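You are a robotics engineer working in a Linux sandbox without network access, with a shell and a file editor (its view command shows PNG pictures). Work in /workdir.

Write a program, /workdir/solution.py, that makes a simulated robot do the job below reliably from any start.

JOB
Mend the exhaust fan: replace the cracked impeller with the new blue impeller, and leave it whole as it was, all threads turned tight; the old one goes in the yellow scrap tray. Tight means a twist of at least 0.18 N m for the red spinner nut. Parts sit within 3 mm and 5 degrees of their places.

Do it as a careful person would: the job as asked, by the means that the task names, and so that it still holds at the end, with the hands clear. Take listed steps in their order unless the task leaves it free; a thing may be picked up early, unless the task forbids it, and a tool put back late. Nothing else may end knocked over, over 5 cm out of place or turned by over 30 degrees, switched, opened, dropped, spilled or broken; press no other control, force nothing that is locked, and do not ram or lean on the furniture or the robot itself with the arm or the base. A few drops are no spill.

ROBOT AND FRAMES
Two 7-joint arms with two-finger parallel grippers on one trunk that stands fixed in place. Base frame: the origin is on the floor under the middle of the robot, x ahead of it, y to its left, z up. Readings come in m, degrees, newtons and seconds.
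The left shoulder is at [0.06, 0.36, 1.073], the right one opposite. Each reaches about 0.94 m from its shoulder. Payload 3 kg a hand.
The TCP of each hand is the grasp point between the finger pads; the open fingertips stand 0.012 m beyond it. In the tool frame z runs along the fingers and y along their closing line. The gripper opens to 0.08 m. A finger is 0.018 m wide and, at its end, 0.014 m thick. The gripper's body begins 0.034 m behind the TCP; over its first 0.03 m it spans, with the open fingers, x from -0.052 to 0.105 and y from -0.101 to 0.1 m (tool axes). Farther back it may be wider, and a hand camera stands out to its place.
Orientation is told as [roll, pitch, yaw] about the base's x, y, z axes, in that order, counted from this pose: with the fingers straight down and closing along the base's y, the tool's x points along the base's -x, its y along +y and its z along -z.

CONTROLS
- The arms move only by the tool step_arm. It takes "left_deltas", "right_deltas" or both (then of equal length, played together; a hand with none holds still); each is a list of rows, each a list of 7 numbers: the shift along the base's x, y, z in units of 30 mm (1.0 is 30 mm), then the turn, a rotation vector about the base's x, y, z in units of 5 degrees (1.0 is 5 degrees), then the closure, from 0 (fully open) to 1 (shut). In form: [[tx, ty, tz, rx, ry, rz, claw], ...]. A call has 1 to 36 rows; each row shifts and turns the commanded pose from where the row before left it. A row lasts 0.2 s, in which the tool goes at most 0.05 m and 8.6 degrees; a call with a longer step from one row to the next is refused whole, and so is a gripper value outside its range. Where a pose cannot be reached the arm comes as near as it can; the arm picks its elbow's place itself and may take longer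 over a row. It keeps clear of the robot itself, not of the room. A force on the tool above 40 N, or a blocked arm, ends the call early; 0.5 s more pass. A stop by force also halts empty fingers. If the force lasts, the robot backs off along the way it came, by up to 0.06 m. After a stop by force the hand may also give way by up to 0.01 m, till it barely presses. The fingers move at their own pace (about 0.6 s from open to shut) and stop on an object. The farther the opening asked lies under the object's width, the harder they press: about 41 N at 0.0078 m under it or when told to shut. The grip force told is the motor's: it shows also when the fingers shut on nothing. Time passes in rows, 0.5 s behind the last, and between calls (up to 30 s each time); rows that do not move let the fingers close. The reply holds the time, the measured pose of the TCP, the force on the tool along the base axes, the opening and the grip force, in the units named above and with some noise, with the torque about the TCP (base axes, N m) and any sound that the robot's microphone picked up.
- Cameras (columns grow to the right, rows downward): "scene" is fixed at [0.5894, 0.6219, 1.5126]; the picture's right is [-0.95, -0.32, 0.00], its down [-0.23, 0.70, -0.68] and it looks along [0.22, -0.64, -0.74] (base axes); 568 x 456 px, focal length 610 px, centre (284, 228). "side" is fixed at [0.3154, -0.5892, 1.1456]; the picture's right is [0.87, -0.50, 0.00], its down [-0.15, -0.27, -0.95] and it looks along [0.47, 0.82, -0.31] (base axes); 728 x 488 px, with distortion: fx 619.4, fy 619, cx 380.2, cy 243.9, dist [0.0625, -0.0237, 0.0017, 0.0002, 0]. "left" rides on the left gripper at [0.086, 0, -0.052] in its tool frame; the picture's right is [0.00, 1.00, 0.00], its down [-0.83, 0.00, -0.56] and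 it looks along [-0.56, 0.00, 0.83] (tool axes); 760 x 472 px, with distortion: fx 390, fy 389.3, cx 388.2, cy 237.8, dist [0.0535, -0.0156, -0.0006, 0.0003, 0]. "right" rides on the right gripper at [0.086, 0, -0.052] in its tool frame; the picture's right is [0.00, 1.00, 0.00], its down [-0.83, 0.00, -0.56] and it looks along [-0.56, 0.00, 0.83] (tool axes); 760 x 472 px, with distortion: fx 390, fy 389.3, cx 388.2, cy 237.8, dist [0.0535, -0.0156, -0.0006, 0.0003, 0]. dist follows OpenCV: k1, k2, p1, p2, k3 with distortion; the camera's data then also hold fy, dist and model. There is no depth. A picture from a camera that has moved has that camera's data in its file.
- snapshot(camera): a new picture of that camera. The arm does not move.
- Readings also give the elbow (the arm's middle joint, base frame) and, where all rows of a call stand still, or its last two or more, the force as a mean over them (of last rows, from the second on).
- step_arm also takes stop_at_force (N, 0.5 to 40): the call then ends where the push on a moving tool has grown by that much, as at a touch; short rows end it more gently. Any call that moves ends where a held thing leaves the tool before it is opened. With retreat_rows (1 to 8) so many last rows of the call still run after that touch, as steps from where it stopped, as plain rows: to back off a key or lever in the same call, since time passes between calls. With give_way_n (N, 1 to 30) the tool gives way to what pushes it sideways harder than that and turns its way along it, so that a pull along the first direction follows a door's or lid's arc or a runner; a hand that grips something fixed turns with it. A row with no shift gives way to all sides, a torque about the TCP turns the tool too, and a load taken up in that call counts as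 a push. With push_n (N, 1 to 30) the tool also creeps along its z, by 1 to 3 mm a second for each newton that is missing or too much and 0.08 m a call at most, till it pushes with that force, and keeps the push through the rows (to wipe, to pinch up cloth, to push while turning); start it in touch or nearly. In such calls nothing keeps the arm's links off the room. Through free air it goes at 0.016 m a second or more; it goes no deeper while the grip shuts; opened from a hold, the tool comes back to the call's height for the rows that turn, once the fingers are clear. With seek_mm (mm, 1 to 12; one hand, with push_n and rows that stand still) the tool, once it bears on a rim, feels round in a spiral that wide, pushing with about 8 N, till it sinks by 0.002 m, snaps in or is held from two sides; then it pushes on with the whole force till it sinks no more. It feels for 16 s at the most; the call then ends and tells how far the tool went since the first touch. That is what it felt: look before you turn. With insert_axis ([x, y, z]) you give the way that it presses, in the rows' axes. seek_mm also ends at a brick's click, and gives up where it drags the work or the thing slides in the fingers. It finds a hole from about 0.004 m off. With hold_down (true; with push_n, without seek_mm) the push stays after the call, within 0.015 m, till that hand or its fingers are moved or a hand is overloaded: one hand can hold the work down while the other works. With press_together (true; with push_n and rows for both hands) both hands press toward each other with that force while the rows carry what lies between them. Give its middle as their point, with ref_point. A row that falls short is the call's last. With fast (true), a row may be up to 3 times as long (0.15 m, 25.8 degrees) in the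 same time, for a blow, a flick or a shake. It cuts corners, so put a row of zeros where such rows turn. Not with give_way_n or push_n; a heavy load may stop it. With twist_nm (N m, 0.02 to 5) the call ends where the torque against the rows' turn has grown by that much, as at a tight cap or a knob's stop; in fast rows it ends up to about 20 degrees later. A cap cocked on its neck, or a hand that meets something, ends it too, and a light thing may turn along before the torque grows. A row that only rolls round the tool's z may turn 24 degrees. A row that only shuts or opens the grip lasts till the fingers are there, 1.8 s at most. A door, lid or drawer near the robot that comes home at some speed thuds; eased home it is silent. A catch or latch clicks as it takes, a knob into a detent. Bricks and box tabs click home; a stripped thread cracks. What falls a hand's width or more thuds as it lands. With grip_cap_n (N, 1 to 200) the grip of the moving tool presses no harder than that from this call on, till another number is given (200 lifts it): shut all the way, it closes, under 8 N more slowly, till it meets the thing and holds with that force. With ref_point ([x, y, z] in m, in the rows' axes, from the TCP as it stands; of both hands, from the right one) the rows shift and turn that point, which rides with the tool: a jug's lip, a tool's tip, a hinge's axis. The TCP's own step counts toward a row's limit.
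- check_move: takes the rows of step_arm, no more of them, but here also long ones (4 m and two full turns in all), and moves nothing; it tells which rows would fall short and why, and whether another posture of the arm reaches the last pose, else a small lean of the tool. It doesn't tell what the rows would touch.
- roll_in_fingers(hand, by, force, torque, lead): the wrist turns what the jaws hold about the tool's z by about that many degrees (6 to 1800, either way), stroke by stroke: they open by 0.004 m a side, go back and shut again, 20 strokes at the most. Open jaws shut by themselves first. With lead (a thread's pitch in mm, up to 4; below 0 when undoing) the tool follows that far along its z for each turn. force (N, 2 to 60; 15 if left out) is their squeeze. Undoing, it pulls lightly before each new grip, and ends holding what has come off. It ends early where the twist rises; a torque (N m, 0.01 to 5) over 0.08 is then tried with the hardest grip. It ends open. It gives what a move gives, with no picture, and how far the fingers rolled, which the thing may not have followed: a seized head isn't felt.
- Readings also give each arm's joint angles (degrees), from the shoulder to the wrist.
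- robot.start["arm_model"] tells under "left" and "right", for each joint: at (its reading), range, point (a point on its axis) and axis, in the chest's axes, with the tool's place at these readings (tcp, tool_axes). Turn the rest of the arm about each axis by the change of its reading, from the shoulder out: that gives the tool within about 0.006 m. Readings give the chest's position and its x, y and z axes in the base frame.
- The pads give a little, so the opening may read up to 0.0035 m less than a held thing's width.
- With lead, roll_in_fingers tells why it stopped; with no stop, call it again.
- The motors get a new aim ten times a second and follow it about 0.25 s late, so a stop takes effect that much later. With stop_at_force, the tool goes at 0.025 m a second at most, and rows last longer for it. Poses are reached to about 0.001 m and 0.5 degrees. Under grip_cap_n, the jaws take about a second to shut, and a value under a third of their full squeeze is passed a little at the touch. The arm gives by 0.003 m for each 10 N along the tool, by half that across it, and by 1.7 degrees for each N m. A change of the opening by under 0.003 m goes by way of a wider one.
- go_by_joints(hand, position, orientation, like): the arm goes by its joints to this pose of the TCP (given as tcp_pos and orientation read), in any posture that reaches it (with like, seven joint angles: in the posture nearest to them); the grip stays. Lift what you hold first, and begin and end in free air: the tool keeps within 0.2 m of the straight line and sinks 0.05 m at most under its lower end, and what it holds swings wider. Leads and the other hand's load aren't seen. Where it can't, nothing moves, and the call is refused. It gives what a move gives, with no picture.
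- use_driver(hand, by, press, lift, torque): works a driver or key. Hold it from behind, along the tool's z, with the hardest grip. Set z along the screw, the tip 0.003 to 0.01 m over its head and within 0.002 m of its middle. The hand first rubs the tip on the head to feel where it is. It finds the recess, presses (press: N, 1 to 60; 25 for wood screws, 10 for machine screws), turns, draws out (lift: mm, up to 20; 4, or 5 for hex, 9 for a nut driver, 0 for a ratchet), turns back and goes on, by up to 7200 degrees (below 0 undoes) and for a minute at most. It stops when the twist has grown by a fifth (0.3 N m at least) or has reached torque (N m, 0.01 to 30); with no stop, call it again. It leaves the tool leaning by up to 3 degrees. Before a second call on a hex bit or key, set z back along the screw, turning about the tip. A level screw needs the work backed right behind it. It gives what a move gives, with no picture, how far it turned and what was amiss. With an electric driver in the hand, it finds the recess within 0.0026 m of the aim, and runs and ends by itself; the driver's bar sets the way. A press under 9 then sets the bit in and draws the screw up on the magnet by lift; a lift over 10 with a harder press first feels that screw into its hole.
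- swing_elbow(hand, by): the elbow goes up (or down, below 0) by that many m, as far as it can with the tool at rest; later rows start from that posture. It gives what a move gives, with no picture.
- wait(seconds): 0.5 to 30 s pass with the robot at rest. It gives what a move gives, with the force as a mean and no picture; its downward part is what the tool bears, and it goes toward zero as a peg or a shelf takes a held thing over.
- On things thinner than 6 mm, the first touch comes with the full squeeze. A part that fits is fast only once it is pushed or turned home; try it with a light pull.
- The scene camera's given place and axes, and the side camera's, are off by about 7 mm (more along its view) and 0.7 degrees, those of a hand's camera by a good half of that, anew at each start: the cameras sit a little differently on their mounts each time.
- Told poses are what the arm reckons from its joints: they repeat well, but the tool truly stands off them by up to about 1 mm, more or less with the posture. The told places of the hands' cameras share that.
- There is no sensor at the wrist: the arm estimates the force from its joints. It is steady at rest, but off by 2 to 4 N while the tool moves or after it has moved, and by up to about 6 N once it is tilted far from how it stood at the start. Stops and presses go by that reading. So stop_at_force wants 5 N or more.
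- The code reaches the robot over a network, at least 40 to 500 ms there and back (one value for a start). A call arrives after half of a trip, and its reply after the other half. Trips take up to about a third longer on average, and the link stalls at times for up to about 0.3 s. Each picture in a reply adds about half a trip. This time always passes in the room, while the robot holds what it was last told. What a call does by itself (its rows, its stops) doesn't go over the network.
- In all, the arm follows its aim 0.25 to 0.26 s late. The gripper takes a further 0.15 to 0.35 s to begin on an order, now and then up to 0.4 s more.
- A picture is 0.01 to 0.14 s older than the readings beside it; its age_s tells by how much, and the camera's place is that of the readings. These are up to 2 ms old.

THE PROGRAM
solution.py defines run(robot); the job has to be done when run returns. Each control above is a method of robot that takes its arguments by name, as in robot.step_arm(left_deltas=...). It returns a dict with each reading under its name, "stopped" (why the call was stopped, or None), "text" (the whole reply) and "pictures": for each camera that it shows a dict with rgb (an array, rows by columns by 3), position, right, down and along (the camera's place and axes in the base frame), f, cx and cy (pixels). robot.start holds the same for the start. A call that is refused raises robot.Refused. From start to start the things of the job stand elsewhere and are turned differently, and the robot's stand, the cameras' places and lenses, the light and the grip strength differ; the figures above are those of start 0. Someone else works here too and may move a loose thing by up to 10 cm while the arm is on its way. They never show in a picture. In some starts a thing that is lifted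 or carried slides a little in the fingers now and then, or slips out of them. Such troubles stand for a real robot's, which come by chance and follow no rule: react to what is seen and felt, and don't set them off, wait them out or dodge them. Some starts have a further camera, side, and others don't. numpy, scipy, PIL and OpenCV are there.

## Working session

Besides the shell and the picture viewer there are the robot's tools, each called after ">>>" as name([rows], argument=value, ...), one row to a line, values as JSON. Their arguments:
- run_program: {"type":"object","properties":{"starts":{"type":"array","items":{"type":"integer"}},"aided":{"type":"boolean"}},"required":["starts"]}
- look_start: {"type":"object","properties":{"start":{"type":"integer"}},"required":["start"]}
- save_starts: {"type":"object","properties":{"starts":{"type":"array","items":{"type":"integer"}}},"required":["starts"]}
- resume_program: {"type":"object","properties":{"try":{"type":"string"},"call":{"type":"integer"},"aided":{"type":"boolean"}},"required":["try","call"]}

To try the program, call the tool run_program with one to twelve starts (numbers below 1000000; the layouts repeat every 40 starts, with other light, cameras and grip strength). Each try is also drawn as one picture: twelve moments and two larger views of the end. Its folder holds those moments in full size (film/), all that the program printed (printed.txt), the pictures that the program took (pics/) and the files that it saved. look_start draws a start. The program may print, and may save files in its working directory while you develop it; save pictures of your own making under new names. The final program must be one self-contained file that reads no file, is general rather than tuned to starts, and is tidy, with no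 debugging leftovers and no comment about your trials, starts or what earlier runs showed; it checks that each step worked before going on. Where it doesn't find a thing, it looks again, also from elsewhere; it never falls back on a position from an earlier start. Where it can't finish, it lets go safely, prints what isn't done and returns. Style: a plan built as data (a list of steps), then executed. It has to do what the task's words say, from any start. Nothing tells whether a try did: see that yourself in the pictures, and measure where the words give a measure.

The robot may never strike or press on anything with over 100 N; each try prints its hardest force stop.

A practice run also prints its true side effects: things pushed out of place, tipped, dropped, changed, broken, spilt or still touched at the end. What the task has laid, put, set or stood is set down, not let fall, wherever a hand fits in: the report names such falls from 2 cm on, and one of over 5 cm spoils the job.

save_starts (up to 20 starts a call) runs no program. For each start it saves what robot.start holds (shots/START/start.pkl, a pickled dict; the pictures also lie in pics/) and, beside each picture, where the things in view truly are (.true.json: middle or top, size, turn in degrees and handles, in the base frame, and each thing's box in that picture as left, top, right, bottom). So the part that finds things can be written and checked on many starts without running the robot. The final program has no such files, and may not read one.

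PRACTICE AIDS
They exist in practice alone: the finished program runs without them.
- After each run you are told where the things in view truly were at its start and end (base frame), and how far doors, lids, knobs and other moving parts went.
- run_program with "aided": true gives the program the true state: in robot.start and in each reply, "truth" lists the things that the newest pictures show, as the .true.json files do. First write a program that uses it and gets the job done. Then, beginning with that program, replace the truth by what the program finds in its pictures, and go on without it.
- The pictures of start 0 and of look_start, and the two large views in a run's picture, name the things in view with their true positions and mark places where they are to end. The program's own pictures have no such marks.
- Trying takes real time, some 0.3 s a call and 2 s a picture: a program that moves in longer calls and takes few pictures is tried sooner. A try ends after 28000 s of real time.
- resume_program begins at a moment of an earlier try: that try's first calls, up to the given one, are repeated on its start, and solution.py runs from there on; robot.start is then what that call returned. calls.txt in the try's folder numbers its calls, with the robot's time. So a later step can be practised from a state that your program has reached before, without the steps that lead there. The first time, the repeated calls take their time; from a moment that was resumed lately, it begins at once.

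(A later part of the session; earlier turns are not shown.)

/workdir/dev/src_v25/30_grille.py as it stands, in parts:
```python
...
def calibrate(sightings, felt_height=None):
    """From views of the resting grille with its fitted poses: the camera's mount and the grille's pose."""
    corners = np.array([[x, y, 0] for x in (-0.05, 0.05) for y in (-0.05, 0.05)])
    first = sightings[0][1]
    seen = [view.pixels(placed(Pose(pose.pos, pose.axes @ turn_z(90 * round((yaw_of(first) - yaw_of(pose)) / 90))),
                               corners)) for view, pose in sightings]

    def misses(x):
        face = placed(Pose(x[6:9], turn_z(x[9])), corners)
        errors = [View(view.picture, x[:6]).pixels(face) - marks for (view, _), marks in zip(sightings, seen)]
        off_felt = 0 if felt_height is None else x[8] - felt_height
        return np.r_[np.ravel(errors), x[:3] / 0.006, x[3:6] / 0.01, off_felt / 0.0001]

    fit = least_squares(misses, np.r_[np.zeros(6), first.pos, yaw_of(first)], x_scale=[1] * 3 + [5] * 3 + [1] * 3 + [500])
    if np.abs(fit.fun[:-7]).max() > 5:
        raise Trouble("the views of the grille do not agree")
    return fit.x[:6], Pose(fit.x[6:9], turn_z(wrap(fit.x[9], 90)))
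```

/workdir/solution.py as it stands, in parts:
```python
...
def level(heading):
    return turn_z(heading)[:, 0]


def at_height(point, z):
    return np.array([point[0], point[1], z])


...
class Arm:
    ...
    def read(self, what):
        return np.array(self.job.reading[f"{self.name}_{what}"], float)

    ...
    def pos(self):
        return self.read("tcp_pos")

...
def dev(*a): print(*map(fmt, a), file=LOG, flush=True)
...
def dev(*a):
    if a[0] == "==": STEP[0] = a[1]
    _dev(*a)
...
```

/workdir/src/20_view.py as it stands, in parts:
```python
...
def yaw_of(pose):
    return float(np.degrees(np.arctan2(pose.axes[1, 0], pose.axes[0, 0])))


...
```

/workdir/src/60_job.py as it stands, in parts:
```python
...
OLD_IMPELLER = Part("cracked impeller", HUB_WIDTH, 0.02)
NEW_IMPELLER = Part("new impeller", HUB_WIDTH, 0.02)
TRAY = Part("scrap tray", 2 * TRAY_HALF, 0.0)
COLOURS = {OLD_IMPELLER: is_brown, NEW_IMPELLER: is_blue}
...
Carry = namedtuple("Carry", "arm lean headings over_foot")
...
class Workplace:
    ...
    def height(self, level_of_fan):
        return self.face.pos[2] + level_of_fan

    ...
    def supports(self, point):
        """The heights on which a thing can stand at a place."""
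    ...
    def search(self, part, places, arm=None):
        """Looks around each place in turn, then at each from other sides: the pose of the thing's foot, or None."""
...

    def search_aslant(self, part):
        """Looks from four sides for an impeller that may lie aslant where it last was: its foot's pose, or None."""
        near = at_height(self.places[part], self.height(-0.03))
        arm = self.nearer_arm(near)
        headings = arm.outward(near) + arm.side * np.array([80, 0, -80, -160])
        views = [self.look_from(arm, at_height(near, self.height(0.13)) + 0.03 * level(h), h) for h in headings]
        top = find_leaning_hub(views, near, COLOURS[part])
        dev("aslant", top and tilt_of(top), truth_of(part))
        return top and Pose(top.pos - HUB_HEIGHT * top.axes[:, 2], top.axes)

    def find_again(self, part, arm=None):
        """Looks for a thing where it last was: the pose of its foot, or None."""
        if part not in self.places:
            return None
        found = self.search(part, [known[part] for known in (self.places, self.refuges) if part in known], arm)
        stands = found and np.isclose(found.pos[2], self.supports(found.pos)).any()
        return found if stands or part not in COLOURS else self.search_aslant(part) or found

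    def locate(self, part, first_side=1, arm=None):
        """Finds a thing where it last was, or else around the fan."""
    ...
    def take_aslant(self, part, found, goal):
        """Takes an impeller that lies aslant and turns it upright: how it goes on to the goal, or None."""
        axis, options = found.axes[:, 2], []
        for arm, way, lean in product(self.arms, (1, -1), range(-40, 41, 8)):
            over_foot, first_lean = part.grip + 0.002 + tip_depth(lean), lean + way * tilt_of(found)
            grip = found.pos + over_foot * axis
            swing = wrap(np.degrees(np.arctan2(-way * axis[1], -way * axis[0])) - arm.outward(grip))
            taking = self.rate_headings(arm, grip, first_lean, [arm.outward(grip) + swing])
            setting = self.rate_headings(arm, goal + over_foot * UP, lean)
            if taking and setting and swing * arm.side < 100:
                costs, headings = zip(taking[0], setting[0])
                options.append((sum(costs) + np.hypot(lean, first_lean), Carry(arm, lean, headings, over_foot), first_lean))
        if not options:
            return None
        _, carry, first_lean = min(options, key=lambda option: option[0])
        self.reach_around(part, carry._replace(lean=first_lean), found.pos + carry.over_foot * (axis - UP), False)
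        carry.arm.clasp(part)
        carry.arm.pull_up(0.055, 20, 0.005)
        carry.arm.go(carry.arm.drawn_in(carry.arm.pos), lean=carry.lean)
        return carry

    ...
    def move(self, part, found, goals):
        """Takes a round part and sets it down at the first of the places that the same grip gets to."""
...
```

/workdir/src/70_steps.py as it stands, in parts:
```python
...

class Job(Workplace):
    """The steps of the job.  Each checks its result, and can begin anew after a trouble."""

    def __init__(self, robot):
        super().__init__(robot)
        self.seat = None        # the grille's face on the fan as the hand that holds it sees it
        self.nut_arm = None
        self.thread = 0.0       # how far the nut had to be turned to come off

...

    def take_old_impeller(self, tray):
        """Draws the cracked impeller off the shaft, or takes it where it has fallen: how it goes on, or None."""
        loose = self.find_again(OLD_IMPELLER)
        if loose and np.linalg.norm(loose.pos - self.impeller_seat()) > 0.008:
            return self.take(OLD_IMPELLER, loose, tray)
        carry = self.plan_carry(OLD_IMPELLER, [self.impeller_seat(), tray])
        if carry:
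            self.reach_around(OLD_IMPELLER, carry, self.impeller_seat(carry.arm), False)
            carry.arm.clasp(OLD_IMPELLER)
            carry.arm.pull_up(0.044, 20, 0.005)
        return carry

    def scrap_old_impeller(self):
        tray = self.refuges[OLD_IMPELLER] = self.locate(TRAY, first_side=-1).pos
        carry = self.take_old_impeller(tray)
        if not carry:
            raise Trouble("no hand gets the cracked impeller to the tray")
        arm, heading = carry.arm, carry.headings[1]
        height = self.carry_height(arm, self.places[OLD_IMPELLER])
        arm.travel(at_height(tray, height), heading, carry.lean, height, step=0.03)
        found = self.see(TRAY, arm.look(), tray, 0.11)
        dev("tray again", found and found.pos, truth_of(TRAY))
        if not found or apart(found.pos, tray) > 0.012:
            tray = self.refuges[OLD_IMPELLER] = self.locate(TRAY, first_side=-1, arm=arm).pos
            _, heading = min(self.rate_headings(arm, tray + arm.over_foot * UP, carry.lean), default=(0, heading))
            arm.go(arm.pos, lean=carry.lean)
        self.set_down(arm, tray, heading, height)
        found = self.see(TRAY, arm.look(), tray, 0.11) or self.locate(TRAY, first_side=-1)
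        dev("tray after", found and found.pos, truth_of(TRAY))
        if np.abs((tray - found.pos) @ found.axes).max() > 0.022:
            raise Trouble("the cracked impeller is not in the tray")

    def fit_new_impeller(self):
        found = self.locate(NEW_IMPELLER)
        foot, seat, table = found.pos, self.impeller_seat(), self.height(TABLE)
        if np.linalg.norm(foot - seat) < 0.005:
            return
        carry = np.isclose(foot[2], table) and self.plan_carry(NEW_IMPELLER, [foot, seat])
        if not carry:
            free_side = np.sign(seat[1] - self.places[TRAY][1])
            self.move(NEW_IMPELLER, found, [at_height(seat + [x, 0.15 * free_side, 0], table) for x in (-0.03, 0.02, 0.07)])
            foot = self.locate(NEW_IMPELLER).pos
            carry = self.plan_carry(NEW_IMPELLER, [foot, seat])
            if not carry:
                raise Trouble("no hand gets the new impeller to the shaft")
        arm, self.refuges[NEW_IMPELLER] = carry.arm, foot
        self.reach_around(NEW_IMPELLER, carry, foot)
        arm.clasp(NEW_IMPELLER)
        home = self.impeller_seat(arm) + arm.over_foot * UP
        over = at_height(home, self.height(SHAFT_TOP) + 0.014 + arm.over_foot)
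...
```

View /workdir/pics/a.png

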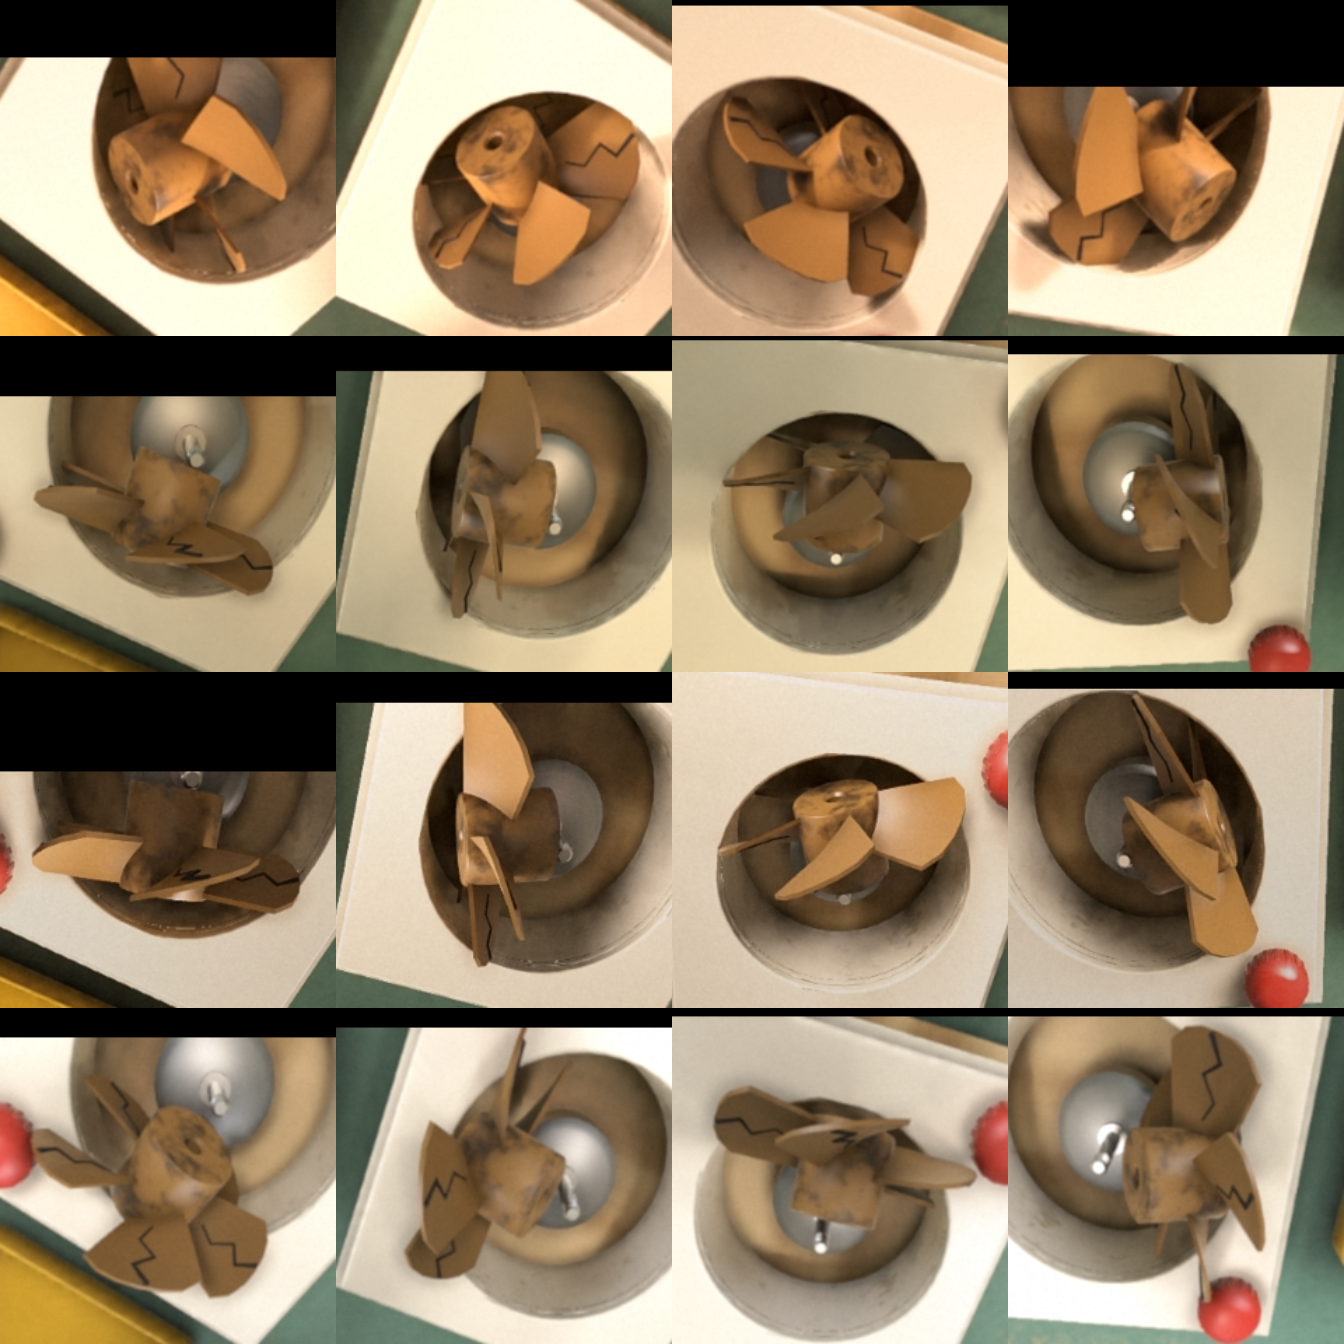

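```bash
cd /workdir; python - <<'E'
def sub(p,a,b):
    s=open(p).read(); assert s.count(a)==1,(p,a,s.count(a)); open(p,'w').write(s.replace(a,b))
p='src/60_job.py'
sub(p,'''    def search_aslant(self, part):
        """Looks from four sides for an impeller that may lie aslant where it last was: its foot's pose, or None."""
        near = at_height(self.places[part], self.height(-0.03))
''','''    def search_aslant(self, part, place):
        """Looks from four sides for an impeller that may lie aslant at a place: its foot's pose, or None."""
        near = at_height(place, self.height(-0.03))
''')
sub(p,"+ 0.03 * level(h), h) for h in headings]","+ 0.015 * level(h), h) for h in headings]")
sub(p,'''        found = self.search(part, [known[part] for known in (self.places, self.refuges) if part in known], arm)
        stands = found and np.isclose(found.pos[2], self.supports(found.pos)).any()
        return found if stands or part not in COLOURS else self.search_aslant(part) or found
''','''        places = [known[part] for known in (self.places, self.refuges) if part in known]
        found = self.search(part, places, arm)
        if part not in COLOURS or (found and np.isclose(found.pos[2], self.supports(found.pos)).any()):
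            return found
        return self.search_aslant(part, places[0]) or (found and self.search_aslant(part, found.pos))
''')
p='src/70_steps.py'
sub(p,'''    def take_old_impeller(self, tray):
        """Draws the cracked impeller off the shaft, or takes it where it has fallen: how it goes on, or None."""
        loose = self.find_again(OLD_IMPELLER)
        if loose and''','''    def take_old_impeller(self, loose, tray):
        """Draws the cracked impeller off the shaft, or takes it where it has fallen: how it goes on, or None."""
        if loose and''')
sub(p,'''        tray = self.refuges[OLD_IMPELLER] = self.locate(TRAY, first_side=-1).pos
        carry = self.take_old_impeller(tray)
''','''        found = self.locate(TRAY, first_side=-1)
        tray = self.refuges[OLD_IMPELLER] = found.pos
        loose = self.find_again(OLD_IMPELLER)
        if loose and lies_in(found, loose.pos):
            return
        carry = self.take_old_impeller(loose, tray)
''')
sub(p,"if np.abs((tray - found.pos) @ found.axes).max() > 0.022:","if not lies_in(found, tray):")
sub(p,'''class Job(Workplace):''','''def lies_in(tray, foot):
    return np.abs((foot - tray.pos) @ tray.axes).max() < 0.024


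class Job(Workplace):''')
E
cat > dev/final.py <<'E'
import glob,re,ast
s=''.join(open(f).read() for f in sorted(glob.glob('/workdir/src/*.py')))
s=''.join(l for l in s.splitlines(True) if not re.match(r'\s*dev2?\(',l))
assert 'dev(' not in s and 'debug' not in s and 'truth' not in s and 'FAN' not in s
ast.parse(s); open('/workdir/solution.py','w').write(s)
print(len(s.splitlines()),'lines; longest',max(map(len,s.splitlines())))
names=re.findall(r'^(?:def|class) (\w+)|^    def (\w+)',s,re.M)
names=[a or b for a,b in names]+re.findall(r'\b([A-Z][A-Z_]{2,})\b',s)
print('used once:',sorted({n for n in names if len(re.findall(r'\b'+n+r'\b',s))<2}))
E
python dev/final.py; awk 'length>120{print FILENAME": "FNR": "length}' solution.py
```

```text
1239 lines; longest 124
used once: ['BORDER_REPLICATE', 'CHAIN_APPROX_NONE', 'DIST_C', 'INTER_AREA', 'INTER_LINEAR', 'RETR_EXTERNAL', 'run']
solution.py: 229: 122
solution.py: 779: 124
solution.py: 1174: 124
```

```bash
cd /workdir; python - <<'E'
def sub(p,a,b):
    s=open(p).read(); assert s.count(a)==1,(p,a,s.count(a)); open(p,'w').write(s.replace(a,b))
sub('src/30_grille.py','''    fit = least_squares(misses, np.r_[np.zeros(6), first.pos, yaw_of(first)], x_scale=[1] * 3 + [5] * 3 + [1] * 3 + [500])
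''','''    guess = np.r_[np.zeros(6), first.pos, yaw_of(first)]
    fit = least_squares(misses, guess, x_scale=[1] * 3 + [5] * 3 + [1] * 3 + [500])
''')
sub('src/60_job.py','''                options.append((sum(costs) + np.hypot(lean, first_lean), Carry(arm, lean, headings, over_foot), first_lean))
''','''                cost = sum(costs) + np.hypot(lean, first_lean)
                options.append((cost, Carry(arm, lean, headings, over_foot), first_lean))
''')
sub('src/70_steps.py','''            self.move(NEW_IMPELLER, found, [at_height(seat + [x, 0.15 * free_side, 0], table) for x in (-0.03, 0.02, 0.07)])
''','''            handier = [at_height(seat + [x, 0.15 * free_side, 0], table) for x in (-0.03, 0.02, 0.07)]
            self.move(NEW_IMPELLER, found, handier)
''')
E
python dev/final.py
```

```text
1242 lines; longest 120
used once: ['BORDER_REPLICATE', 'CHAIN_APPROX_NONE', 'DIST_C', 'INTER_AREA', 'INTER_LINEAR', 'RETR_EXTERNAL', 'run']
```

>>> run_program(starts=[48,65,44,40,67,1001,2002,3003,4005,5006,6007,7038])

```text
start 48: the program ran to its end; ended at 495 s after 182 calls; force stops 1, the hardest at 40 N; side effects: none; picture: runs/027_start48/film.png
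truly, at the start (base frame, m): new blue impeller middle [0.851, 0.042, 0.756], turned -103.0 degrees; red spinner nut middle [0.685, -0.14, 0.815], turned -90.0 degrees; white grille middle [0.685, -0.14, 0.822], turned -90.0 degrees; cracked impeller middle [0.685, -0.142, 0.79], turned -90.0 degrees; scrap top [0.695, -0.315, 0.744], turned -90.0 degrees; kitchen scale tare button middle [0.724, 0.265, 0.899], slid to -0.0 (shut 0.0, open 0.002); kitchen scale middle [0.81, 0.32, 0.889], turned -90.0 degrees; white outlet module middle [0.64, -0.48, 0.754], turned -90.0 degrees; yellow scrap tray middle [0.695, -0.315, 0.752], turned -90.0 degrees; white switch module middle [0.64, -0.549, 0.756], turned -90.0 degrees; speed knob middle [0.75, -0.455, 0.749], turned -90.0 degrees; green mug middle [1.032, 0.274, 0.945], turned -160.0 degrees; black fuse module middle [0.64, -0.606, 0.758], turned -90.0 degrees
truly, at the end (base frame, m): new blue impeller middle [0.682, -0.139, 0.79], turned 164.0 degrees; red spinner nut middle [0.685, -0.14, 0.815], turned 85.0 degrees; white grille middle [0.685, -0.14, 0.822], turned -90.0 degrees; cracked impeller middle [0.694, -0.315, 0.76], turned -38.0 degrees; scrap top [0.695, -0.315, 0.744], turned -90.0 degrees; kitchen scale tare button middle [0.724, 0.265, 0.899], slid to -0.0 (shut 0.0, open 0.002); white outlet module middle [0.64, -0.48, 0.754], turned -90.0 degrees; kitchen scale middle [0.81, 0.32, 0.889], turned -90.0 degrees; yellow scrap tray middle [0.695, -0.315, 0.752], turned -90.0 degrees; white switch module middle [0.64, -0.549, 0.756], turned -90.0 degrees; black fuse module middle [0.64, -0.606, 0.758], turned -90.0 degrees
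truly, parts that move: kitchen scale tare button slides from 0 (shut) to 2 (open) mm: -0 at the start, -0 to -0 on the way, -0 at the end; right test bench drawer slides from 0 (shut) to 385 (open) mm: 0 at the start, 0 to 0 on the way, 0 at the end; red test button slides from 0 (shut) to 4 (open) mm: -0 at the start, -0 to -0 on the way, -0 at the end; tester power switch slides from 0 (shut) to 18 (open) mm: 0 at the start, 0 to 0 on the way, 0 at the end; tester needle turns from 0 (shut) to 95 (open) degrees: 0 at the start, 0 to 0 on the way, 0 at the end; heat knob turns from 0 (shut) to 270 (open) degrees: 0 at the start, 0 to 0 on the way, 0 at the end
The nut held against a twist of 0.21 N m.
The fan is mended.

start 65: the program ran to its end; ended at 68 s after 25 calls; force stops 0; side effects: none; picture: runs/027_start65/film.png
truly, at the start (base frame, m): new blue impeller middle [0.803, 0.136, 0.756], turned -102.0 degrees; red spinner nut middle [0.785, -0.04, 0.815], turned -90.0 degrees; white grille middle [0.785, -0.04, 0.822], turned -90.0 degrees; cracked impeller middle [0.785, -0.042, 0.79], turned -90.0 degrees; scrap top [0.795, -0.215, 0.744], turned -90.0 degrees; kitchen scale tare button middle [0.824, 0.365, 0.899], slid to -0.0 (shut 0.0, open 0.002); kitchen scale middle [0.91, 0.42, 0.889], turned -90.0 degrees
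truly, at the end (base frame, m): new blue impeller middle [0.803, 0.136, 0.756], turned -102.0 degrees; red spinner nut middle [0.785, -0.04, 0.815], turned -90.0 degrees; white grille middle [0.785, -0.04, 0.822], turned -90.0 degrees; cracked impeller middle [0.785, -0.042, 0.79], turned -90.0 degrees; scrap top [0.795, -0.215, 0.744], turned -90.0 degrees; kitchen scale tare button middle [0.824, 0.365, 0.899], slid to -0.0 (shut 0.0, open 0.002); white outlet module middle [0.74, -0.38, 0.754], turned -90.0 degrees; white switch module middle [0.74, -0.449, 0.756], turned -90.0 degrees
truly, parts that move: kitchen scale tare button slides from 0 (shut) to 2 (open) mm: -0 at the start, -0 to -0 on the way, -0 at the end; right test bench drawer slides from 0 (shut) to 385 (open) mm: 0 at the start, 0 to 0 on the way, 0 at the end; red test button slides from 0 (shut) to 4 (open) mm: -0 at the start, -0 to -0 on the way, -0 at the end; tester power switch slides from 0 (shut) to 18 (open) mm: 0 at the start, 0 to 0 on the way, 0 at the end; tester needle turns from 0 (shut) to 95 (open) degrees: 0 at the start, 0 to 0 on the way, 0 at the end
Could not take the grille off: no hand gets at the grille.
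Could not take the grille off: no hand gets at the grille.
Could not take the grille off: no hand gets at the grille.
Could not take the grille off: no hand gets at the grille.
Could not take the grille off: no hand gets at the grille.
Not done: take the grille off; unscrew the spinner nut; set the nut aside; put the cracked impeller in the scrap tray; fit the new impeller; screw the nut on and tighten it; put the grille on; clear the hands

start 44: the program ran to its end; ended at 429 s after 170 calls; force stops 0; side effects: none; picture: runs/027_start44/film.png
truly, at the start (base frame, m): new blue impeller middle [0.782, 0.171, 0.756], turned -74.0 degrees; red spinner nut middle [0.685, 0.01, 0.815], turned -90.0 degrees; white grille middle [0.685, 0.01, 0.822], turned -90.0 degrees; cracked impeller middle [0.685, 0.008, 0.79], turned -90.0 degrees; scrap top [0.695, -0.165, 0.744], turned -90.0 degrees; kitchen scale tare button middle [0.724, 0.415, 0.899], slid to -0.0 (shut 0.0, open 0.002); yellow scrap tray middle [0.695, -0.165, 0.752], turned -90.0 degrees; white outlet module middle [0.64, -0.33, 0.754], turned -90.0 degrees; speed knob middle [0.75, -0.305, 0.749], turned -90.0 degrees; white switch module middle [0.64, -0.399, 0.756], turned -90.0 degrees; black fuse module middle [0.64, -0.456, 0.758], turned -90.0 degrees
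truly, at the end (base frame, m): new blue impeller middle [0.683, 0.008, 0.79], turned -128.0 degrees; red spinner nut middle [0.685, 0.01, 0.815], turned 86.0 degrees; white grille middle [0.685, 0.01, 0.822], turned -90.0 degrees; cracked impeller middle [0.696, -0.166, 0.76], turned -15.0 degrees; scrap top [0.695, -0.165, 0.744], turned -90.0 degrees; kitchen scale tare button middle [0.724, 0.415, 0.899], slid to -0.0 (shut 0.0, open 0.002); white switch module middle [0.64, -0.399, 0.756], turned -90.0 degrees; white outlet module middle [0.64, -0.33, 0.754], turned -90.0 degrees; black fuse module middle [0.64, -0.456, 0.758], turned -90.0 degrees; white switch module middle [0.64, -0.513, 0.756], turned -90.0 degrees; kitchen scale middle [0.81, 0.47, 0.889], turned -90.0 degrees; grey regulator module middle [0.64, -0.582, 0.759], turned -90.0 degrees; speed knob middle [0.75, -0.305, 0.749], turned -90.0 degrees
truly, parts that move: kitchen scale tare button slides from 0 (shut) to 2 (open) mm: -0 at the start, -0 to -0 on the way, -0 at the end; right test bench drawer slides from 0 (shut) to 385 (open) mm: 0 at the start, 0 to 0 on the way, 0 at the end; red test button slides from 0 (shut) to 4 (open) mm: -0 at the start, -0 to -0 on the way, -0 at the end; tester power switch slides from 0 (shut) to 18 (open) mm: 0 at the start, 0 to 0 on the way, 0 at the end; tester needle turns from 0 (shut) to 95 (open) degrees: 0 at the start, 0 to 0 on the way, 0 at the end
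The nut held against a twist of 0.21 N m.
The fan is mended.

start 40: the program ran to its end; ended at 427 s after 169 calls; force stops 0; side effects: none; picture: runs/027_start40/film.png
truly, at the start (base frame, m): new blue impeller middle [0.732, 0.237, 0.756], turned -79.0 degrees; red spinner nut middle [0.785, 0.06, 0.815], turned -90.0 degrees; white grille middle [0.785, 0.06, 0.822], turned -90.0 degrees; cracked impeller middle [0.785, 0.058, 0.79], turned -90.0 degrees; scrap top [0.795, -0.115, 0.744], turned -90.0 degrees; white outlet module middle [0.74, -0.28, 0.754], turned -90.0 degrees; yellow scrap tray middle [0.795, -0.115, 0.752], turned -90.0 degrees; white switch module middle [0.74, -0.349, 0.756], turned -90.0 degrees; speed knob middle [0.85, -0.255, 0.749], turned -90.0 degrees; black fuse module middle [0.74, -0.406, 0.758], turned -90.0 degrees; kitchen scale tare button middle [0.824, 0.465, 0.899], slid to -0.0 (shut 0.0, open 0.002); white switch module middle [0.74, -0.463, 0.756], turned -90.0 degrees
truly, at the end (base frame, m): new blue impeller middle [0.783, 0.059, 0.79], turned -151.0 degrees; red spinner nut middle [0.785, 0.06, 0.815], turned 91.0 degrees; white grille middle [0.785, 0.06, 0.822], turned -90.0 degrees; cracked impeller middle [0.795, -0.117, 0.76], turned -86.0 degrees; scrap top [0.795, -0.115, 0.744], turned -90.0 degrees; kitchen scale tare button middle [0.824, 0.465, 0.899], slid to -0.0 (shut 0.0, open 0.002); white switch module middle [0.74, -0.349, 0.756], turned -90.0 degrees; black fuse module middle [0.74, -0.406, 0.758], turned -90.0 degrees; white outlet module middle [0.74, -0.28, 0.754], turned -90.0 degrees; white switch module middle [0.74, -0.463, 0.756], turned -90.0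 degrees
truly, parts that move: kitchen scale tare button slides from 0 (shut) to 2 (open) mm: -0 at the start, -0 to -0 on the way, -0 at the end; right test bench drawer slides from 0 (shut) to 385 (open) mm: 0 at the start, 0 to 0 on the way, 0 at the end; red test button slides from 0 (shut) to 4 (open) mm: -0 at the start, -0 to -0 on the way, -0 at the end; tester power switch slides from 0 (shut) to 18 (open) mm: 0 at the start, 0 to 0 on the way, 0 at the end; tester needle turns from 0 (shut) to 95 (open) degrees: 0 at the start, 0 to 0 on the way, 0 at the end
The nut held against a twist of 0.21 N m.
The fan is mended.

start 67: the program ran to its end; ended at 467 s after 171 calls; force stops 0; side effects: none; picture: runs/027_start67/film.png
truly, at the start (base frame, m): new blue impeller middle [0.807, 0.225, 0.756], turned 95.0 degrees; red spinner nut middle [0.785, 0.06, 0.815], turned -90.0 degrees; white grille middle [0.785, 0.06, 0.822], turned -90.0 degrees; cracked impeller middle [0.785, 0.058, 0.79], turned -90.0 degrees; scrap top [0.795, -0.115, 0.744], turned -90.0 degrees; kitchen scale tare button middle [0.824, 0.465, 0.899], slid to -0.0 (shut 0.0, open 0.002); white outlet module middle [0.74, -0.28, 0.754], turned -90.0 degrees; white switch module middle [0.74, -0.349, 0.756], turned -90.0 degrees; kitchen scale middle [0.91, 0.52, 0.889], turned -90.0 degrees; yellow scrap tray middle [0.795, -0.115, 0.752], turned -90.0 degrees; black fuse module middle [0.74, -0.406, 0.758], turned -90.0 degrees; white switch module middle [0.74, -0.463, 0.756], turned -90.0 degrees
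truly, at the end (base frame, m): new blue impeller middle [0.787, 0.06, 0.79], turned 13.0 degrees; red spinner nut middle [0.785, 0.06, 0.815], turned 82.0 degrees; white grille middle [0.785, 0.06, 0.822], turned -90.0 degrees; cracked impeller middle [0.795, -0.118, 0.76], turned -86.0 degrees; scrap top [0.795, -0.115, 0.744], turned -90.0 degrees; kitchen scale tare button middle [0.824, 0.465, 0.899], slid to -0.0 (shut 0.0, open 0.002); white switch module middle [0.74, -0.349, 0.756], turned -90.0 degrees; black fuse module middle [0.74, -0.406, 0.758], turned -90.0 degrees; white outlet module middle [0.74, -0.28, 0.754], turned -90.0 degrees; white switch module middle [0.74, -0.463, 0.756], turned -90.0 degrees
truly, parts that move: kitchen scale tare button slides from 0 (shut) to 2 (open) mm: -0 at the start, -0 to -0 on the way, -0 at the end; right test bench drawer slides from 0 (shut) to 385 (open) mm: 0 at the start, 0 to 0 on the way, 0 at the end; red test button slides from 0 (shut) to 4 (open) mm: -0 at the start, -0 to -0 on the way, -0 at the end; tester power switch slides from 0 (shut) to 18 (open) mm: 0 at the start, 0 to 0 on the way, 0 at the end; tester needle turns from 0 (shut) to 95 (open) degrees: 0 at the start, 0 to 0 on the way, 0 at the end
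The nut held against a twist of 0.21 N m.
The fan is mended.

start 1001: the program ran to its end; ended at 337 s after 126 calls; force stops 0; side effects: none; picture: runs/027_start1001/film.png
truly, at the start (base frame, m): new blue impeller middle [0.73, 0.132, 0.756], turned 144.0 degrees; red spinner nut middle [0.685, -0.04, 0.815], turned -90.0 degrees; white grille middle [0.685, -0.04, 0.822], turned -90.0 degrees; cracked impeller middle [0.685, -0.042, 0.79], turned -90.0 degrees; scrap top [0.695, -0.215, 0.744], turned -90.0 degrees; kitchen scale tare button middle [0.724, 0.365, 0.899], slid to -0.0 (shut 0.0, open 0.002); kitchen scale middle [0.81, 0.42, 0.889], turned -90.0 degrees; white outlet module middle [0.64, -0.38, 0.754], turned -90.0 degrees; yellow scrap tray middle [0.695, -0.215, 0.752], turned -90.0 degrees
truly, at the end (base frame, m): new blue impeller middle [0.73, 0.132, 0.756], turned 144.0 degrees; red spinner nut middle [0.635, -0.093, 0.816], turned 104.0 degrees; white grille middle [0.736, 0.609, 0.902], turned -90.0 degrees; cracked impeller middle [0.697, -0.216, 0.76], turned -49.0 degrees; scrap top [0.695, -0.215, 0.744], turned -90.0 degrees; kitchen scale tare button middle [0.724, 0.365, 0.899], slid to -0.0 (shut 0.0, open 0.002); white outlet module middle [0.64, -0.38, 0.754], turned -90.0 degrees; white switch module middle [0.64, -0.449, 0.756], turned -90.0 degrees; black fuse module middle [0.64, -0.506, 0.758], turned -90.0 degrees; kitchen scale middle [0.81, 0.42, 0.889], turned -90.0 degrees; white switch module middle [0.64, -0.563, 0.756], turned -90.0 degrees; yellow scrap tray middle [0.695, -0.215, 0.752], turned -90.0 degrees; speed knob middle [0.75, -0.355, 0.749], turned -90.0 degrees
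truly, parts that move: kitchen scale tare button slides from 0 (shut) to 2 (open) mm: -0 at the start, -0 to -0 on the way, -0 at the end; red test button slides from 0 (shut) to 4 (open) mm: -0 at the start, -0 to -0 on the way, -0 at the end; right test bench drawer slides from 0 (shut) to 385 (open) mm: 0 at the start, 0 to 0 on the way, 0 at the end; tester power switch slides from 0 (shut) to 18 (open) mm: 0 at the start, 0 to 0 on the way, 0 at the end; tester needle turns from 0 (shut) to 95 (open) degrees: 0 at the start, 0 to 0 on the way, 0 at the end; heat knob turns from 0 (shut) to 270 (open) degrees: 0 at the start, 0 to 0 on the way, 0 at the end
Could not fit the new impeller: the left arm was stopped: stopped in row 8 (left hand): the force on the tool changed by as much as was asked; the commanded pose now lies on the row's line, as far along as the tool got.
Could not fit the new impeller: the left arm was stopped: stopped in row 9 (left hand): the force on the tool changed by as much as was asked; the commanded pose now lies on the row's line, as far along as the tool got.
Could not fit the new impeller: the left arm was stopped: stopped in row 7 (left hand): the force on the tool changed by as much as was asked; the commanded pose now lies on the row's line, as far along as the tool got.
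Could not fit the new impeller: the left arm was stopped: stopped in row 8 (left hand): the force on the tool changed by as much as was asked; the commanded pose now lies on the row's line, as far along as the tool got.
Could not fit the new impeller: the left arm was stopped: stopped in row 8 (left hand): the force on the tool changed by as much as was asked; the commanded pose now lies on the row's line, as far along as the tool got.
Not done: fit the new impeller; screw the nut on and tighten it; put the grille on; clear the hands

start 2002: the program ran to its end; ended at 438 s after 168 calls; force stops 0; side effects: none; picture: runs/027_start2002/film.png
truly, at the start (base frame, m): new blue impeller middle [0.799, 0.149, 0.756], turned 116.0 degrees; red spinner nut middle [0.735, 0.01, 0.815], turned -90.0 degrees; white grille middle [0.735, 0.01, 0.822], turned -90.0 degrees; cracked impeller middle [0.735, 0.008, 0.79], turned -90.0 degrees; scrap top [0.745, -0.165, 0.744], turned -90.0 degrees; kitchen scale tare button middle [0.774, 0.415, 0.899], slid to -0.0 (shut 0.0, open 0.002); white outlet module middle [0.69, -0.33, 0.754], turned -90.0 degrees; white switch module middle [0.69, -0.399, 0.756], turned -90.0 degrees; black fuse module middle [0.69, -0.456, 0.758], turned -90.0 degrees; yellow scrap tray middle [0.745, -0.165, 0.752], turned -90.0 degrees; speed knob middle [0.8, -0.305, 0.749], turned -90.0 degrees; white switch module middle [0.69, -0.513, 0.756], turned -90.0 degrees; kitchen scale middle [0.86, 0.47, 0.889], turned -90.0 degrees; grey regulator module middle [0.69, -0.582, 0.759], turned -90.0 degrees
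truly, at the end (base frame, m): new blue impeller middle [0.737, 0.012, 0.79], turned 34.0 degrees; red spinner nut middle [0.735, 0.01, 0.815], turned 92.0 degrees; white grille middle [0.735, 0.01, 0.822], turned -90.0 degrees; cracked impeller middle [0.745, -0.169, 0.76], turned -16.0 degrees; scrap top [0.745, -0.165, 0.744], turned -90.0 degrees; kitchen scale tare button middle [0.774, 0.415, 0.899], slid to -0.0 (shut 0.0, open 0.002); white switch module middle [0.69, -0.399, 0.756], turned -90.0 degrees; white outlet module middle [0.69, -0.33, 0.754], turned -90.0 degrees; black fuse module middle [0.69, -0.456, 0.758], turned -90.0 degrees; white switch module middle [0.69, -0.513, 0.756], turned -90.0 degrees
truly, parts that move: kitchen scale tare button slides from 0 (shut) to 2 (open) mm: -0 at the start, -0 to -0 on the way, -0 at the end; right test bench drawer slides from 0 (shut) to 385 (open) mm: 0 at the start, 0 to 0 on the way, 0 at the end; red test button slides from 0 (shut) to 4 (open) mm: -0 at the start, -0 to -0 on the way, -0 at the end; tester power switch slides from 0 (shut) to 18 (open) mm: 0 at the start, 0 to 0 on the way, 0 at the end; tester needle turns from 0 (shut) to 95 (open) degrees: 0 at the start, 0 to 0 on the way, 0 at the end
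The nut held against a twist of 0.21 N m.
The fan is mended.

start 3003: the program ran to its end; ended at 440 s after 163 calls; force stops 0; side effects: none; picture: runs/027_start3003/film.png
truly, at the start (base frame, m): new blue impeller middle [0.739, 0.179, 0.756], turned -9.0 degrees; red spinner nut middle [0.685, 0.01, 0.815], turned -90.0 degrees; white grille middle [0.685, 0.01, 0.822], turned -90.0 degrees; cracked impeller middle [0.685, 0.008, 0.79], turned -90.0 degrees; scrap top [0.695, -0.165, 0.744], turned -90.0 degrees; white outlet module middle [0.64, -0.33, 0.754], turned -90.0 degrees; kitchen scale tare button middle [0.724, 0.415, 0.899], slid to -0.0 (shut 0.0, open 0.002); yellow scrap tray middle [0.695, -0.165, 0.752], turned -90.0 degrees; white switch module middle [0.64, -0.399, 0.756], turned -90.0 degrees; speed knob middle [0.75, -0.305, 0.749], turned -90.0 degrees; black fuse module middle [0.64, -0.456, 0.758], turned -90.0 degrees; white switch module middle [0.64, -0.513, 0.756], turned -90.0 degrees
truly, at the end (base frame, m): new blue impeller middle [0.685, 0.008, 0.79], turned -83.0 degrees; red spinner nut middle [0.685, 0.01, 0.815], turned 88.0 degrees; white grille middle [0.685, 0.01, 0.822], turned -90.0 degrees; cracked impeller middle [0.696, -0.164, 0.76], turned -18.0 degrees; scrap top [0.695, -0.165, 0.744], turned -90.0 degrees; kitchen scale tare button middle [0.724, 0.415, 0.899], slid to -0.0 (shut 0.0, open 0.002); white switch module middle [0.64, -0.399, 0.756], turned -90.0 degrees; white outlet module middle [0.64, -0.33, 0.754], turned -90.0 degrees; black fuse module middle [0.64, -0.456, 0.758], turned -90.0 degrees; white switch module middle [0.64, -0.513, 0.756], turned -90.0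 degrees; kitchen scale middle [0.81, 0.47, 0.889], turned -90.0 degrees; grey regulator module middle [0.64, -0.582, 0.759], turned -90.0 degrees; speed knob middle [0.75, -0.305, 0.749], turned -90.0 degrees
truly, parts that move: kitchen scale tare button slides from 0 (shut) to 2 (open) mm: -0 at the start, -0 to -0 on the way, -0 at the end; right test bench drawer slides from 0 (shut) to 385 (open) mm: 0 at the start, 0 to 0 on the way, 0 at the end; red test button slides from 0 (shut) to 4 (open) mm: -0 at the start, -0 to -0 on the way, -0 at the end; tester needle turns from 0 (shut) to 95 (open) degrees: 0 at the start, 0 to 0 on the way, 0 at the end; tester power switch slides from 0 (shut) to 18 (open) mm: 0 at the start, 0 to 0 on the way, 0 at the end
The nut held against a twist of 0.21 N m.
The fan is mended.

start 4005: the program ran to its end; ended at 435 s after 164 calls; force stops 0; side effects: none; picture: runs/027_start4005/film.png
truly, at the start (base frame, m): new blue impeller middle [0.712, 0.172, 0.756], turned 89.0 degrees; red spinner nut middle [0.735, 0.01, 0.815], turned -90.0 degrees; white grille middle [0.735, 0.01, 0.822], turned -90.0 degrees; cracked impeller middle [0.735, 0.008, 0.79], turned -90.0 degrees; scrap top [0.745, -0.165, 0.744], turned -90.0 degrees; kitchen scale tare button middle [0.774, 0.415, 0.899], slid to -0.0 (shut 0.0, open 0.002); kitchen scale middle [0.86, 0.47, 0.889], turned -90.0 degrees; white outlet module middle [0.69, -0.33, 0.754], turned -90.0 degrees; white switch module middle [0.69, -0.399, 0.756], turned -90.0 degrees; yellow scrap tray middle [0.745, -0.165, 0.752], turned -90.0 degrees; black fuse module middle [0.69, -0.456, 0.758], turned -90.0 degrees; speed knob middle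 [0.8, -0.305, 0.749], turned -90.0 degrees; white switch module middle [0.69, -0.513, 0.756], turned -90.0 degrees
truly, at the end (base frame, m): new blue impeller middle [0.734, 0.012, 0.79], turned 118.0 degrees; red spinner nut middle [0.735, 0.01, 0.815], turned 90.0 degrees; white grille middle [0.735, 0.01, 0.822], turned -90.0 degrees; cracked impeller middle [0.746, -0.166, 0.76], turned -6.0 degrees; scrap top [0.745, -0.165, 0.744], turned -90.0 degrees; white switch module middle [0.69, -0.399, 0.756], turned -90.0 degrees; white outlet module middle [0.69, -0.33, 0.754], turned -90.0 degrees; black fuse module middle [0.69, -0.456, 0.758], turned -90.0 degrees; white switch module middle [0.69, -0.513, 0.756], turned -90.0 degrees
truly, parts that move: kitchen scale tare button slides from 0 (shut) to 2 (open) mm: -0 at the start, -0 to -0 on the way, -0 at the end; red test button slides from 0 (shut) to 4 (open) mm: -0 at the start, -0 to -0 on the way, -0 at the end; right test bench drawer slides from 0 (shut) to 385 (open) mm: 0 at the start, 0 to 0 on the way, 0 at the end; tester power switch slides from 0 (shut) to 18 (open) mm: 0 at the start, 0 to 0 on the way, 0 at the end; tester needle turns from 0 (shut) to 95 (open) degrees: 0 at the start, 0 to 0 on the way, 0 at the end
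The nut held against a twist of 0.21 N m.
The fan is mended.

start 5006: the program ran to its end; ended at 478 s after 186 calls; force stops 0; side effects: none; picture: runs/027_start5006/film.png
truly, at the start (base frame, m): new blue impeller middle [0.7, -0.006, 0.756], turned -128.0 degrees; red spinner nut middle [0.735, -0.14, 0.815], turned -90.0 degrees; white grille middle [0.735, -0.14, 0.822], turned -90.0 degrees; cracked impeller middle [0.735, -0.142, 0.79], turned -90.0 degrees; scrap top [0.745, -0.315, 0.744], turned -90.0 degrees; white outlet module middle [0.69, -0.48, 0.754], turned -90.0 degrees; white switch module middle [0.69, -0.549, 0.756], turned -90.0 degrees; yellow scrap tray middle [0.745, -0.315, 0.752], turned -90.0 degrees; black fuse module middle [0.69, -0.606, 0.758], turned -90.0 degrees
truly, at the end (base frame, m): new blue impeller middle [0.732, -0.14, 0.79], turned 171.0 degrees; red spinner nut middle [0.735, -0.14, 0.815], turned 84.0 degrees; white grille middle [0.735, -0.14, 0.822], turned -90.0 degrees; cracked impeller middle [0.746, -0.315, 0.76], turned -36.0 degrees; scrap top [0.745, -0.315, 0.744], turned -90.0 degrees; kitchen scale tare button middle [0.774, 0.265, 0.899], slid to -0.0 (shut 0.0, open 0.002); white outlet module middle [0.69, -0.48, 0.754], turned -90.0 degrees; white switch module middle [0.69, -0.549, 0.756], turned -90.0 degrees; yellow scrap tray middle [0.745, -0.315, 0.752], turned -90.0 degrees
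truly, parts that move: kitchen scale tare button slides from 0 (shut) to 2 (open) mm: -0 at the start, -0 to -0 on the way, -0 at the end; right test bench drawer slides from 0 (shut) to 385 (open) mm: 0 at the start, 0 to 0 on the way, 0 at the end; red test button slides from 0 (shut) to 4 (open) mm: -0 at the start, -0 to -0 on the way, -0 at the end; tester needle turns from 0 (shut) to 95 (open) degrees: 0 at the start, 0 to 0 on the way, 0 at the end; tester power switch slides from 0 (shut) to 18 (open) mm: 0 at the start, 0 to 0 on the way, 0 at the end; heat knob turns from 0 (shut) to 270 (open) degrees: 0 at the start, 0 to 0 on the way, 0 at the end
The nut held against a twist of 0.21 N m.
Could not put the grille on: the fingers did not close on the grille (gap 0.000 m).
The fan is mended.

start 6007: the program ran to its end; ended at 513 s after 173 calls; force stops 0; side effects: none; picture: runs/027_start6007/film.png
truly, at the start (base frame, m): new blue impeller middle [0.719, 0.201, 0.756], turned 142.0 degrees; red spinner nut middle [0.685, 0.06, 0.815], turned -90.0 degrees; white grille middle [0.685, 0.06, 0.822], turned -90.0 degrees; cracked impeller middle [0.685, 0.058, 0.79], turned -90.0 degrees; scrap top [0.695, -0.115, 0.744], turned -90.0 degrees; kitchen scale tare button middle [0.724, 0.465, 0.899], slid to -0.0 (shut 0.0, open 0.002); white outlet module middle [0.64, -0.28, 0.754], turned -90.0 degrees; yellow scrap tray middle [0.695, -0.115, 0.752], turned -90.0 degrees; white switch module middle [0.64, -0.349, 0.756], turned -90.0 degrees; speed knob middle [0.75, -0.255, 0.749], turned -90.0 degrees; black fuse module middle [0.64, -0.406, 0.758], turned -90.0 degrees; kitchen scale middle [0.81, 0.52, 0.889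], turned -90.0 degrees; white switch module middle [0.64, -0.463, 0.756], turned -90.0 degrees
truly, at the end (base frame, m): new blue impeller middle [0.683, 0.062, 0.79], turned 132.0 degrees; red spinner nut middle [0.685, 0.06, 0.815], turned 86.0 degrees; white grille middle [0.685, 0.06, 0.822], turned -90.0 degrees; cracked impeller middle [0.698, -0.116, 0.76], turned -18.0 degrees; scrap top [0.695, -0.115, 0.744], turned -90.0 degrees; kitchen scale tare button middle [0.724, 0.465, 0.899], slid to -0.0 (shut 0.0, open 0.002); white switch module middle [0.64, -0.349, 0.756], turned -90.0 degrees; black fuse module middle [0.64, -0.406, 0.758], turned -90.0 degrees; white outlet module middle [0.64, -0.28, 0.754], turned -90.0 degrees; white switch module middle [0.64, -0.463, 0.756], turned -90.0 degrees; grey regulator module middle [0.64, -0.532, 0.759], turned -90.0 degrees; kitchen scale middle [0.81, 0.52, 0.889], turned -90.0 degrees
truly, parts that move: kitchen scale tare button slides from 0 (shut) to 2 (open) mm: -0 at the start, -0 to -0 on the way, -0 at the end; right test bench drawer slides from 0 (shut) to 385 (open) mm: 0 at the start, 0 to 0 on the way, 0 at the end; red test button slides from 0 (shut) to 4 (open) mm: -0 at the start, -0 to -0 on the way, -0 at the end; tester power switch slides from 0 (shut) to 18 (open) mm: 0 at the start, 0 to 0 on the way, 0 at the end; tester needle turns from 0 (shut) to 95 (open) degrees: 0 at the start, 0 to 0 on the way, 0 at the end
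Could not fit the new impeller: the new impeller is no longer where it was seen.
The nut held against a twist of 0.21 N m.
The fan is mended.

start 7038: the program ran to its end; ended at 506 s after 165 calls; force stops 0; side effects: none; picture: runs/027_start7038/film.png
truly, at the start (base frame, m): new blue impeller middle [0.811, 0.087, 0.756], turned -15.0 degrees; red spinner nut middle [0.685, -0.04, 0.815], turned -90.0 degrees; white grille middle [0.685, -0.04, 0.822], turned -90.0 degrees; cracked impeller middle [0.685, -0.042, 0.79], turned -90.0 degrees; scrap top [0.695, -0.215, 0.744], turned -90.0 degrees; kitchen scale tare button middle [0.724, 0.365, 0.899], slid to -0.0 (shut 0.0, open 0.002); white outlet module middle [0.64, -0.38, 0.754], turned -90.0 degrees; kitchen scale middle [0.81, 0.42, 0.889], turned -90.0 degrees; white switch module middle [0.64, -0.449, 0.756], turned -90.0 degrees; black fuse module middle [0.64, -0.506, 0.758], turned -90.0 degrees; speed knob middle [0.75, -0.355, 0.749], turned -90.0 degrees; yellow scrap tray middle [0.695, -0.215, 0.752], turned -90.0 degrees; white switch module middle [0.64, -0.563, 0.756], turned -90.0 degrees; grey regulator module middle [0.64, -0.632, 0.759], turned -90.0 degrees
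truly, at the end (base frame, m): new blue impeller middle [0.687, -0.04, 0.79], turned 2.0 degrees; red spinner nut middle [0.685, -0.04, 0.815], turned 96.0 degrees; white grille middle [0.685, -0.04, 0.822], turned -90.0 degrees; cracked impeller middle [0.698, -0.217, 0.76], turned -48.0 degrees; scrap top [0.695, -0.215, 0.744], turned -90.0 degrees; kitchen scale tare button middle [0.724, 0.365, 0.899], slid to -0.0 (shut 0.0, open 0.002); white outlet module middle [0.64, -0.38, 0.754], turned -90.0 degrees; white switch module middle [0.64, -0.449, 0.756], turned -90.0 degrees; black fuse module middle [0.64, -0.506, 0.758], turned -90.0 degrees; kitchen scale middle [0.81, 0.42, 0.889], turned -90.0 degrees; white switch module middle [0.64, -0.563, 0.756], turned -90.0 degrees; yellow scrap tray middle [0.695, -0.215, 0.752], turned -90.0 degrees; speed knob middle [0.75, -0.355, 0.749], turned -90.0 degrees
truly, parts that move: kitchen scale tare button slides from 0 (shut) to 2 (open) mm: -0 at the start, -0 to -0 on the way, -0 at the end; right test bench drawer slides from 0 (shut) to 385 (open) mm: 0 at the start, 0 to 0 on the way, 0 at the end; red test button slides from 0 (shut) to 4 (open) mm: -0 at the start, -0 to -0 on the way, -0 at the end; tester power switch slides from 0 (shut) to 18 (open) mm: 0 at the start, 0 to 0 on the way, 0 at the end; tester needle turns from 0 (shut) to 95 (open) degrees: 0 at the start, 0 to 0 on the way, 0 at the end
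The nut held against a twist of 0.21 N m.
The fan is mended.
```

```bash
cd /workdir; ls runs/027_start1001 runs/027_start1001/pics | tail -30; sed -n '96,112p' runs/027_start1001/calls.txt | cut -c1-330; echo; grep -n -i "limit\|40 N" runs/027_start48/calls.txt | cut -c1-400; ls runs/027_start65/pics
```

```text
050_left.json
050_left.png
091_right.json
091_right.png
093_right.json
093_right.png
104_right.json
104_right.png
110_right.json
110_right.png
114_left.json
114_left.png
117_left.json
117_left.png
123_left.json
123_left.png
127_left.json
127_left.png
132_left.json
132_left.png
136_left.json
136_left.png
141_left.json
141_left.png
145_left.json
145_left.png
150_left.json
150_left.png
154_left.json
154_left.png
96 268.9 s step_arm
97 272.8 s step_arm
98 273.1 s snapshot
99 276.2 s step_arm
100 277.5 s step_arm
101 278.8 s step_arm
102 282.3 s step_arm
103 282.5 s snapshot
104 287.0 s step_arm
105 290.9 s step_arm
106 291.1 s snapshot
107 293.9 s step_arm
108 295.2 s step_arm
109 296.6 s step_arm
110 300.1 s step_arm
111 300.3 s snapshot
112 304.9 s step_arm

000_left.json
000_left.png
000_right.json
000_right.png
000_scene.json
000_scene.png
000_side.json
000_side.png
004_left.json
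004_left.png
007_left.json
007_left.png
009_left.json
009_left.png
013_right.json
013_right.png
016_right.json
016_right.png
018_right.json
018_right.png
026_left.json
026_left.png
028_left.json
028_left.png
031_left.json
031_left.png
```

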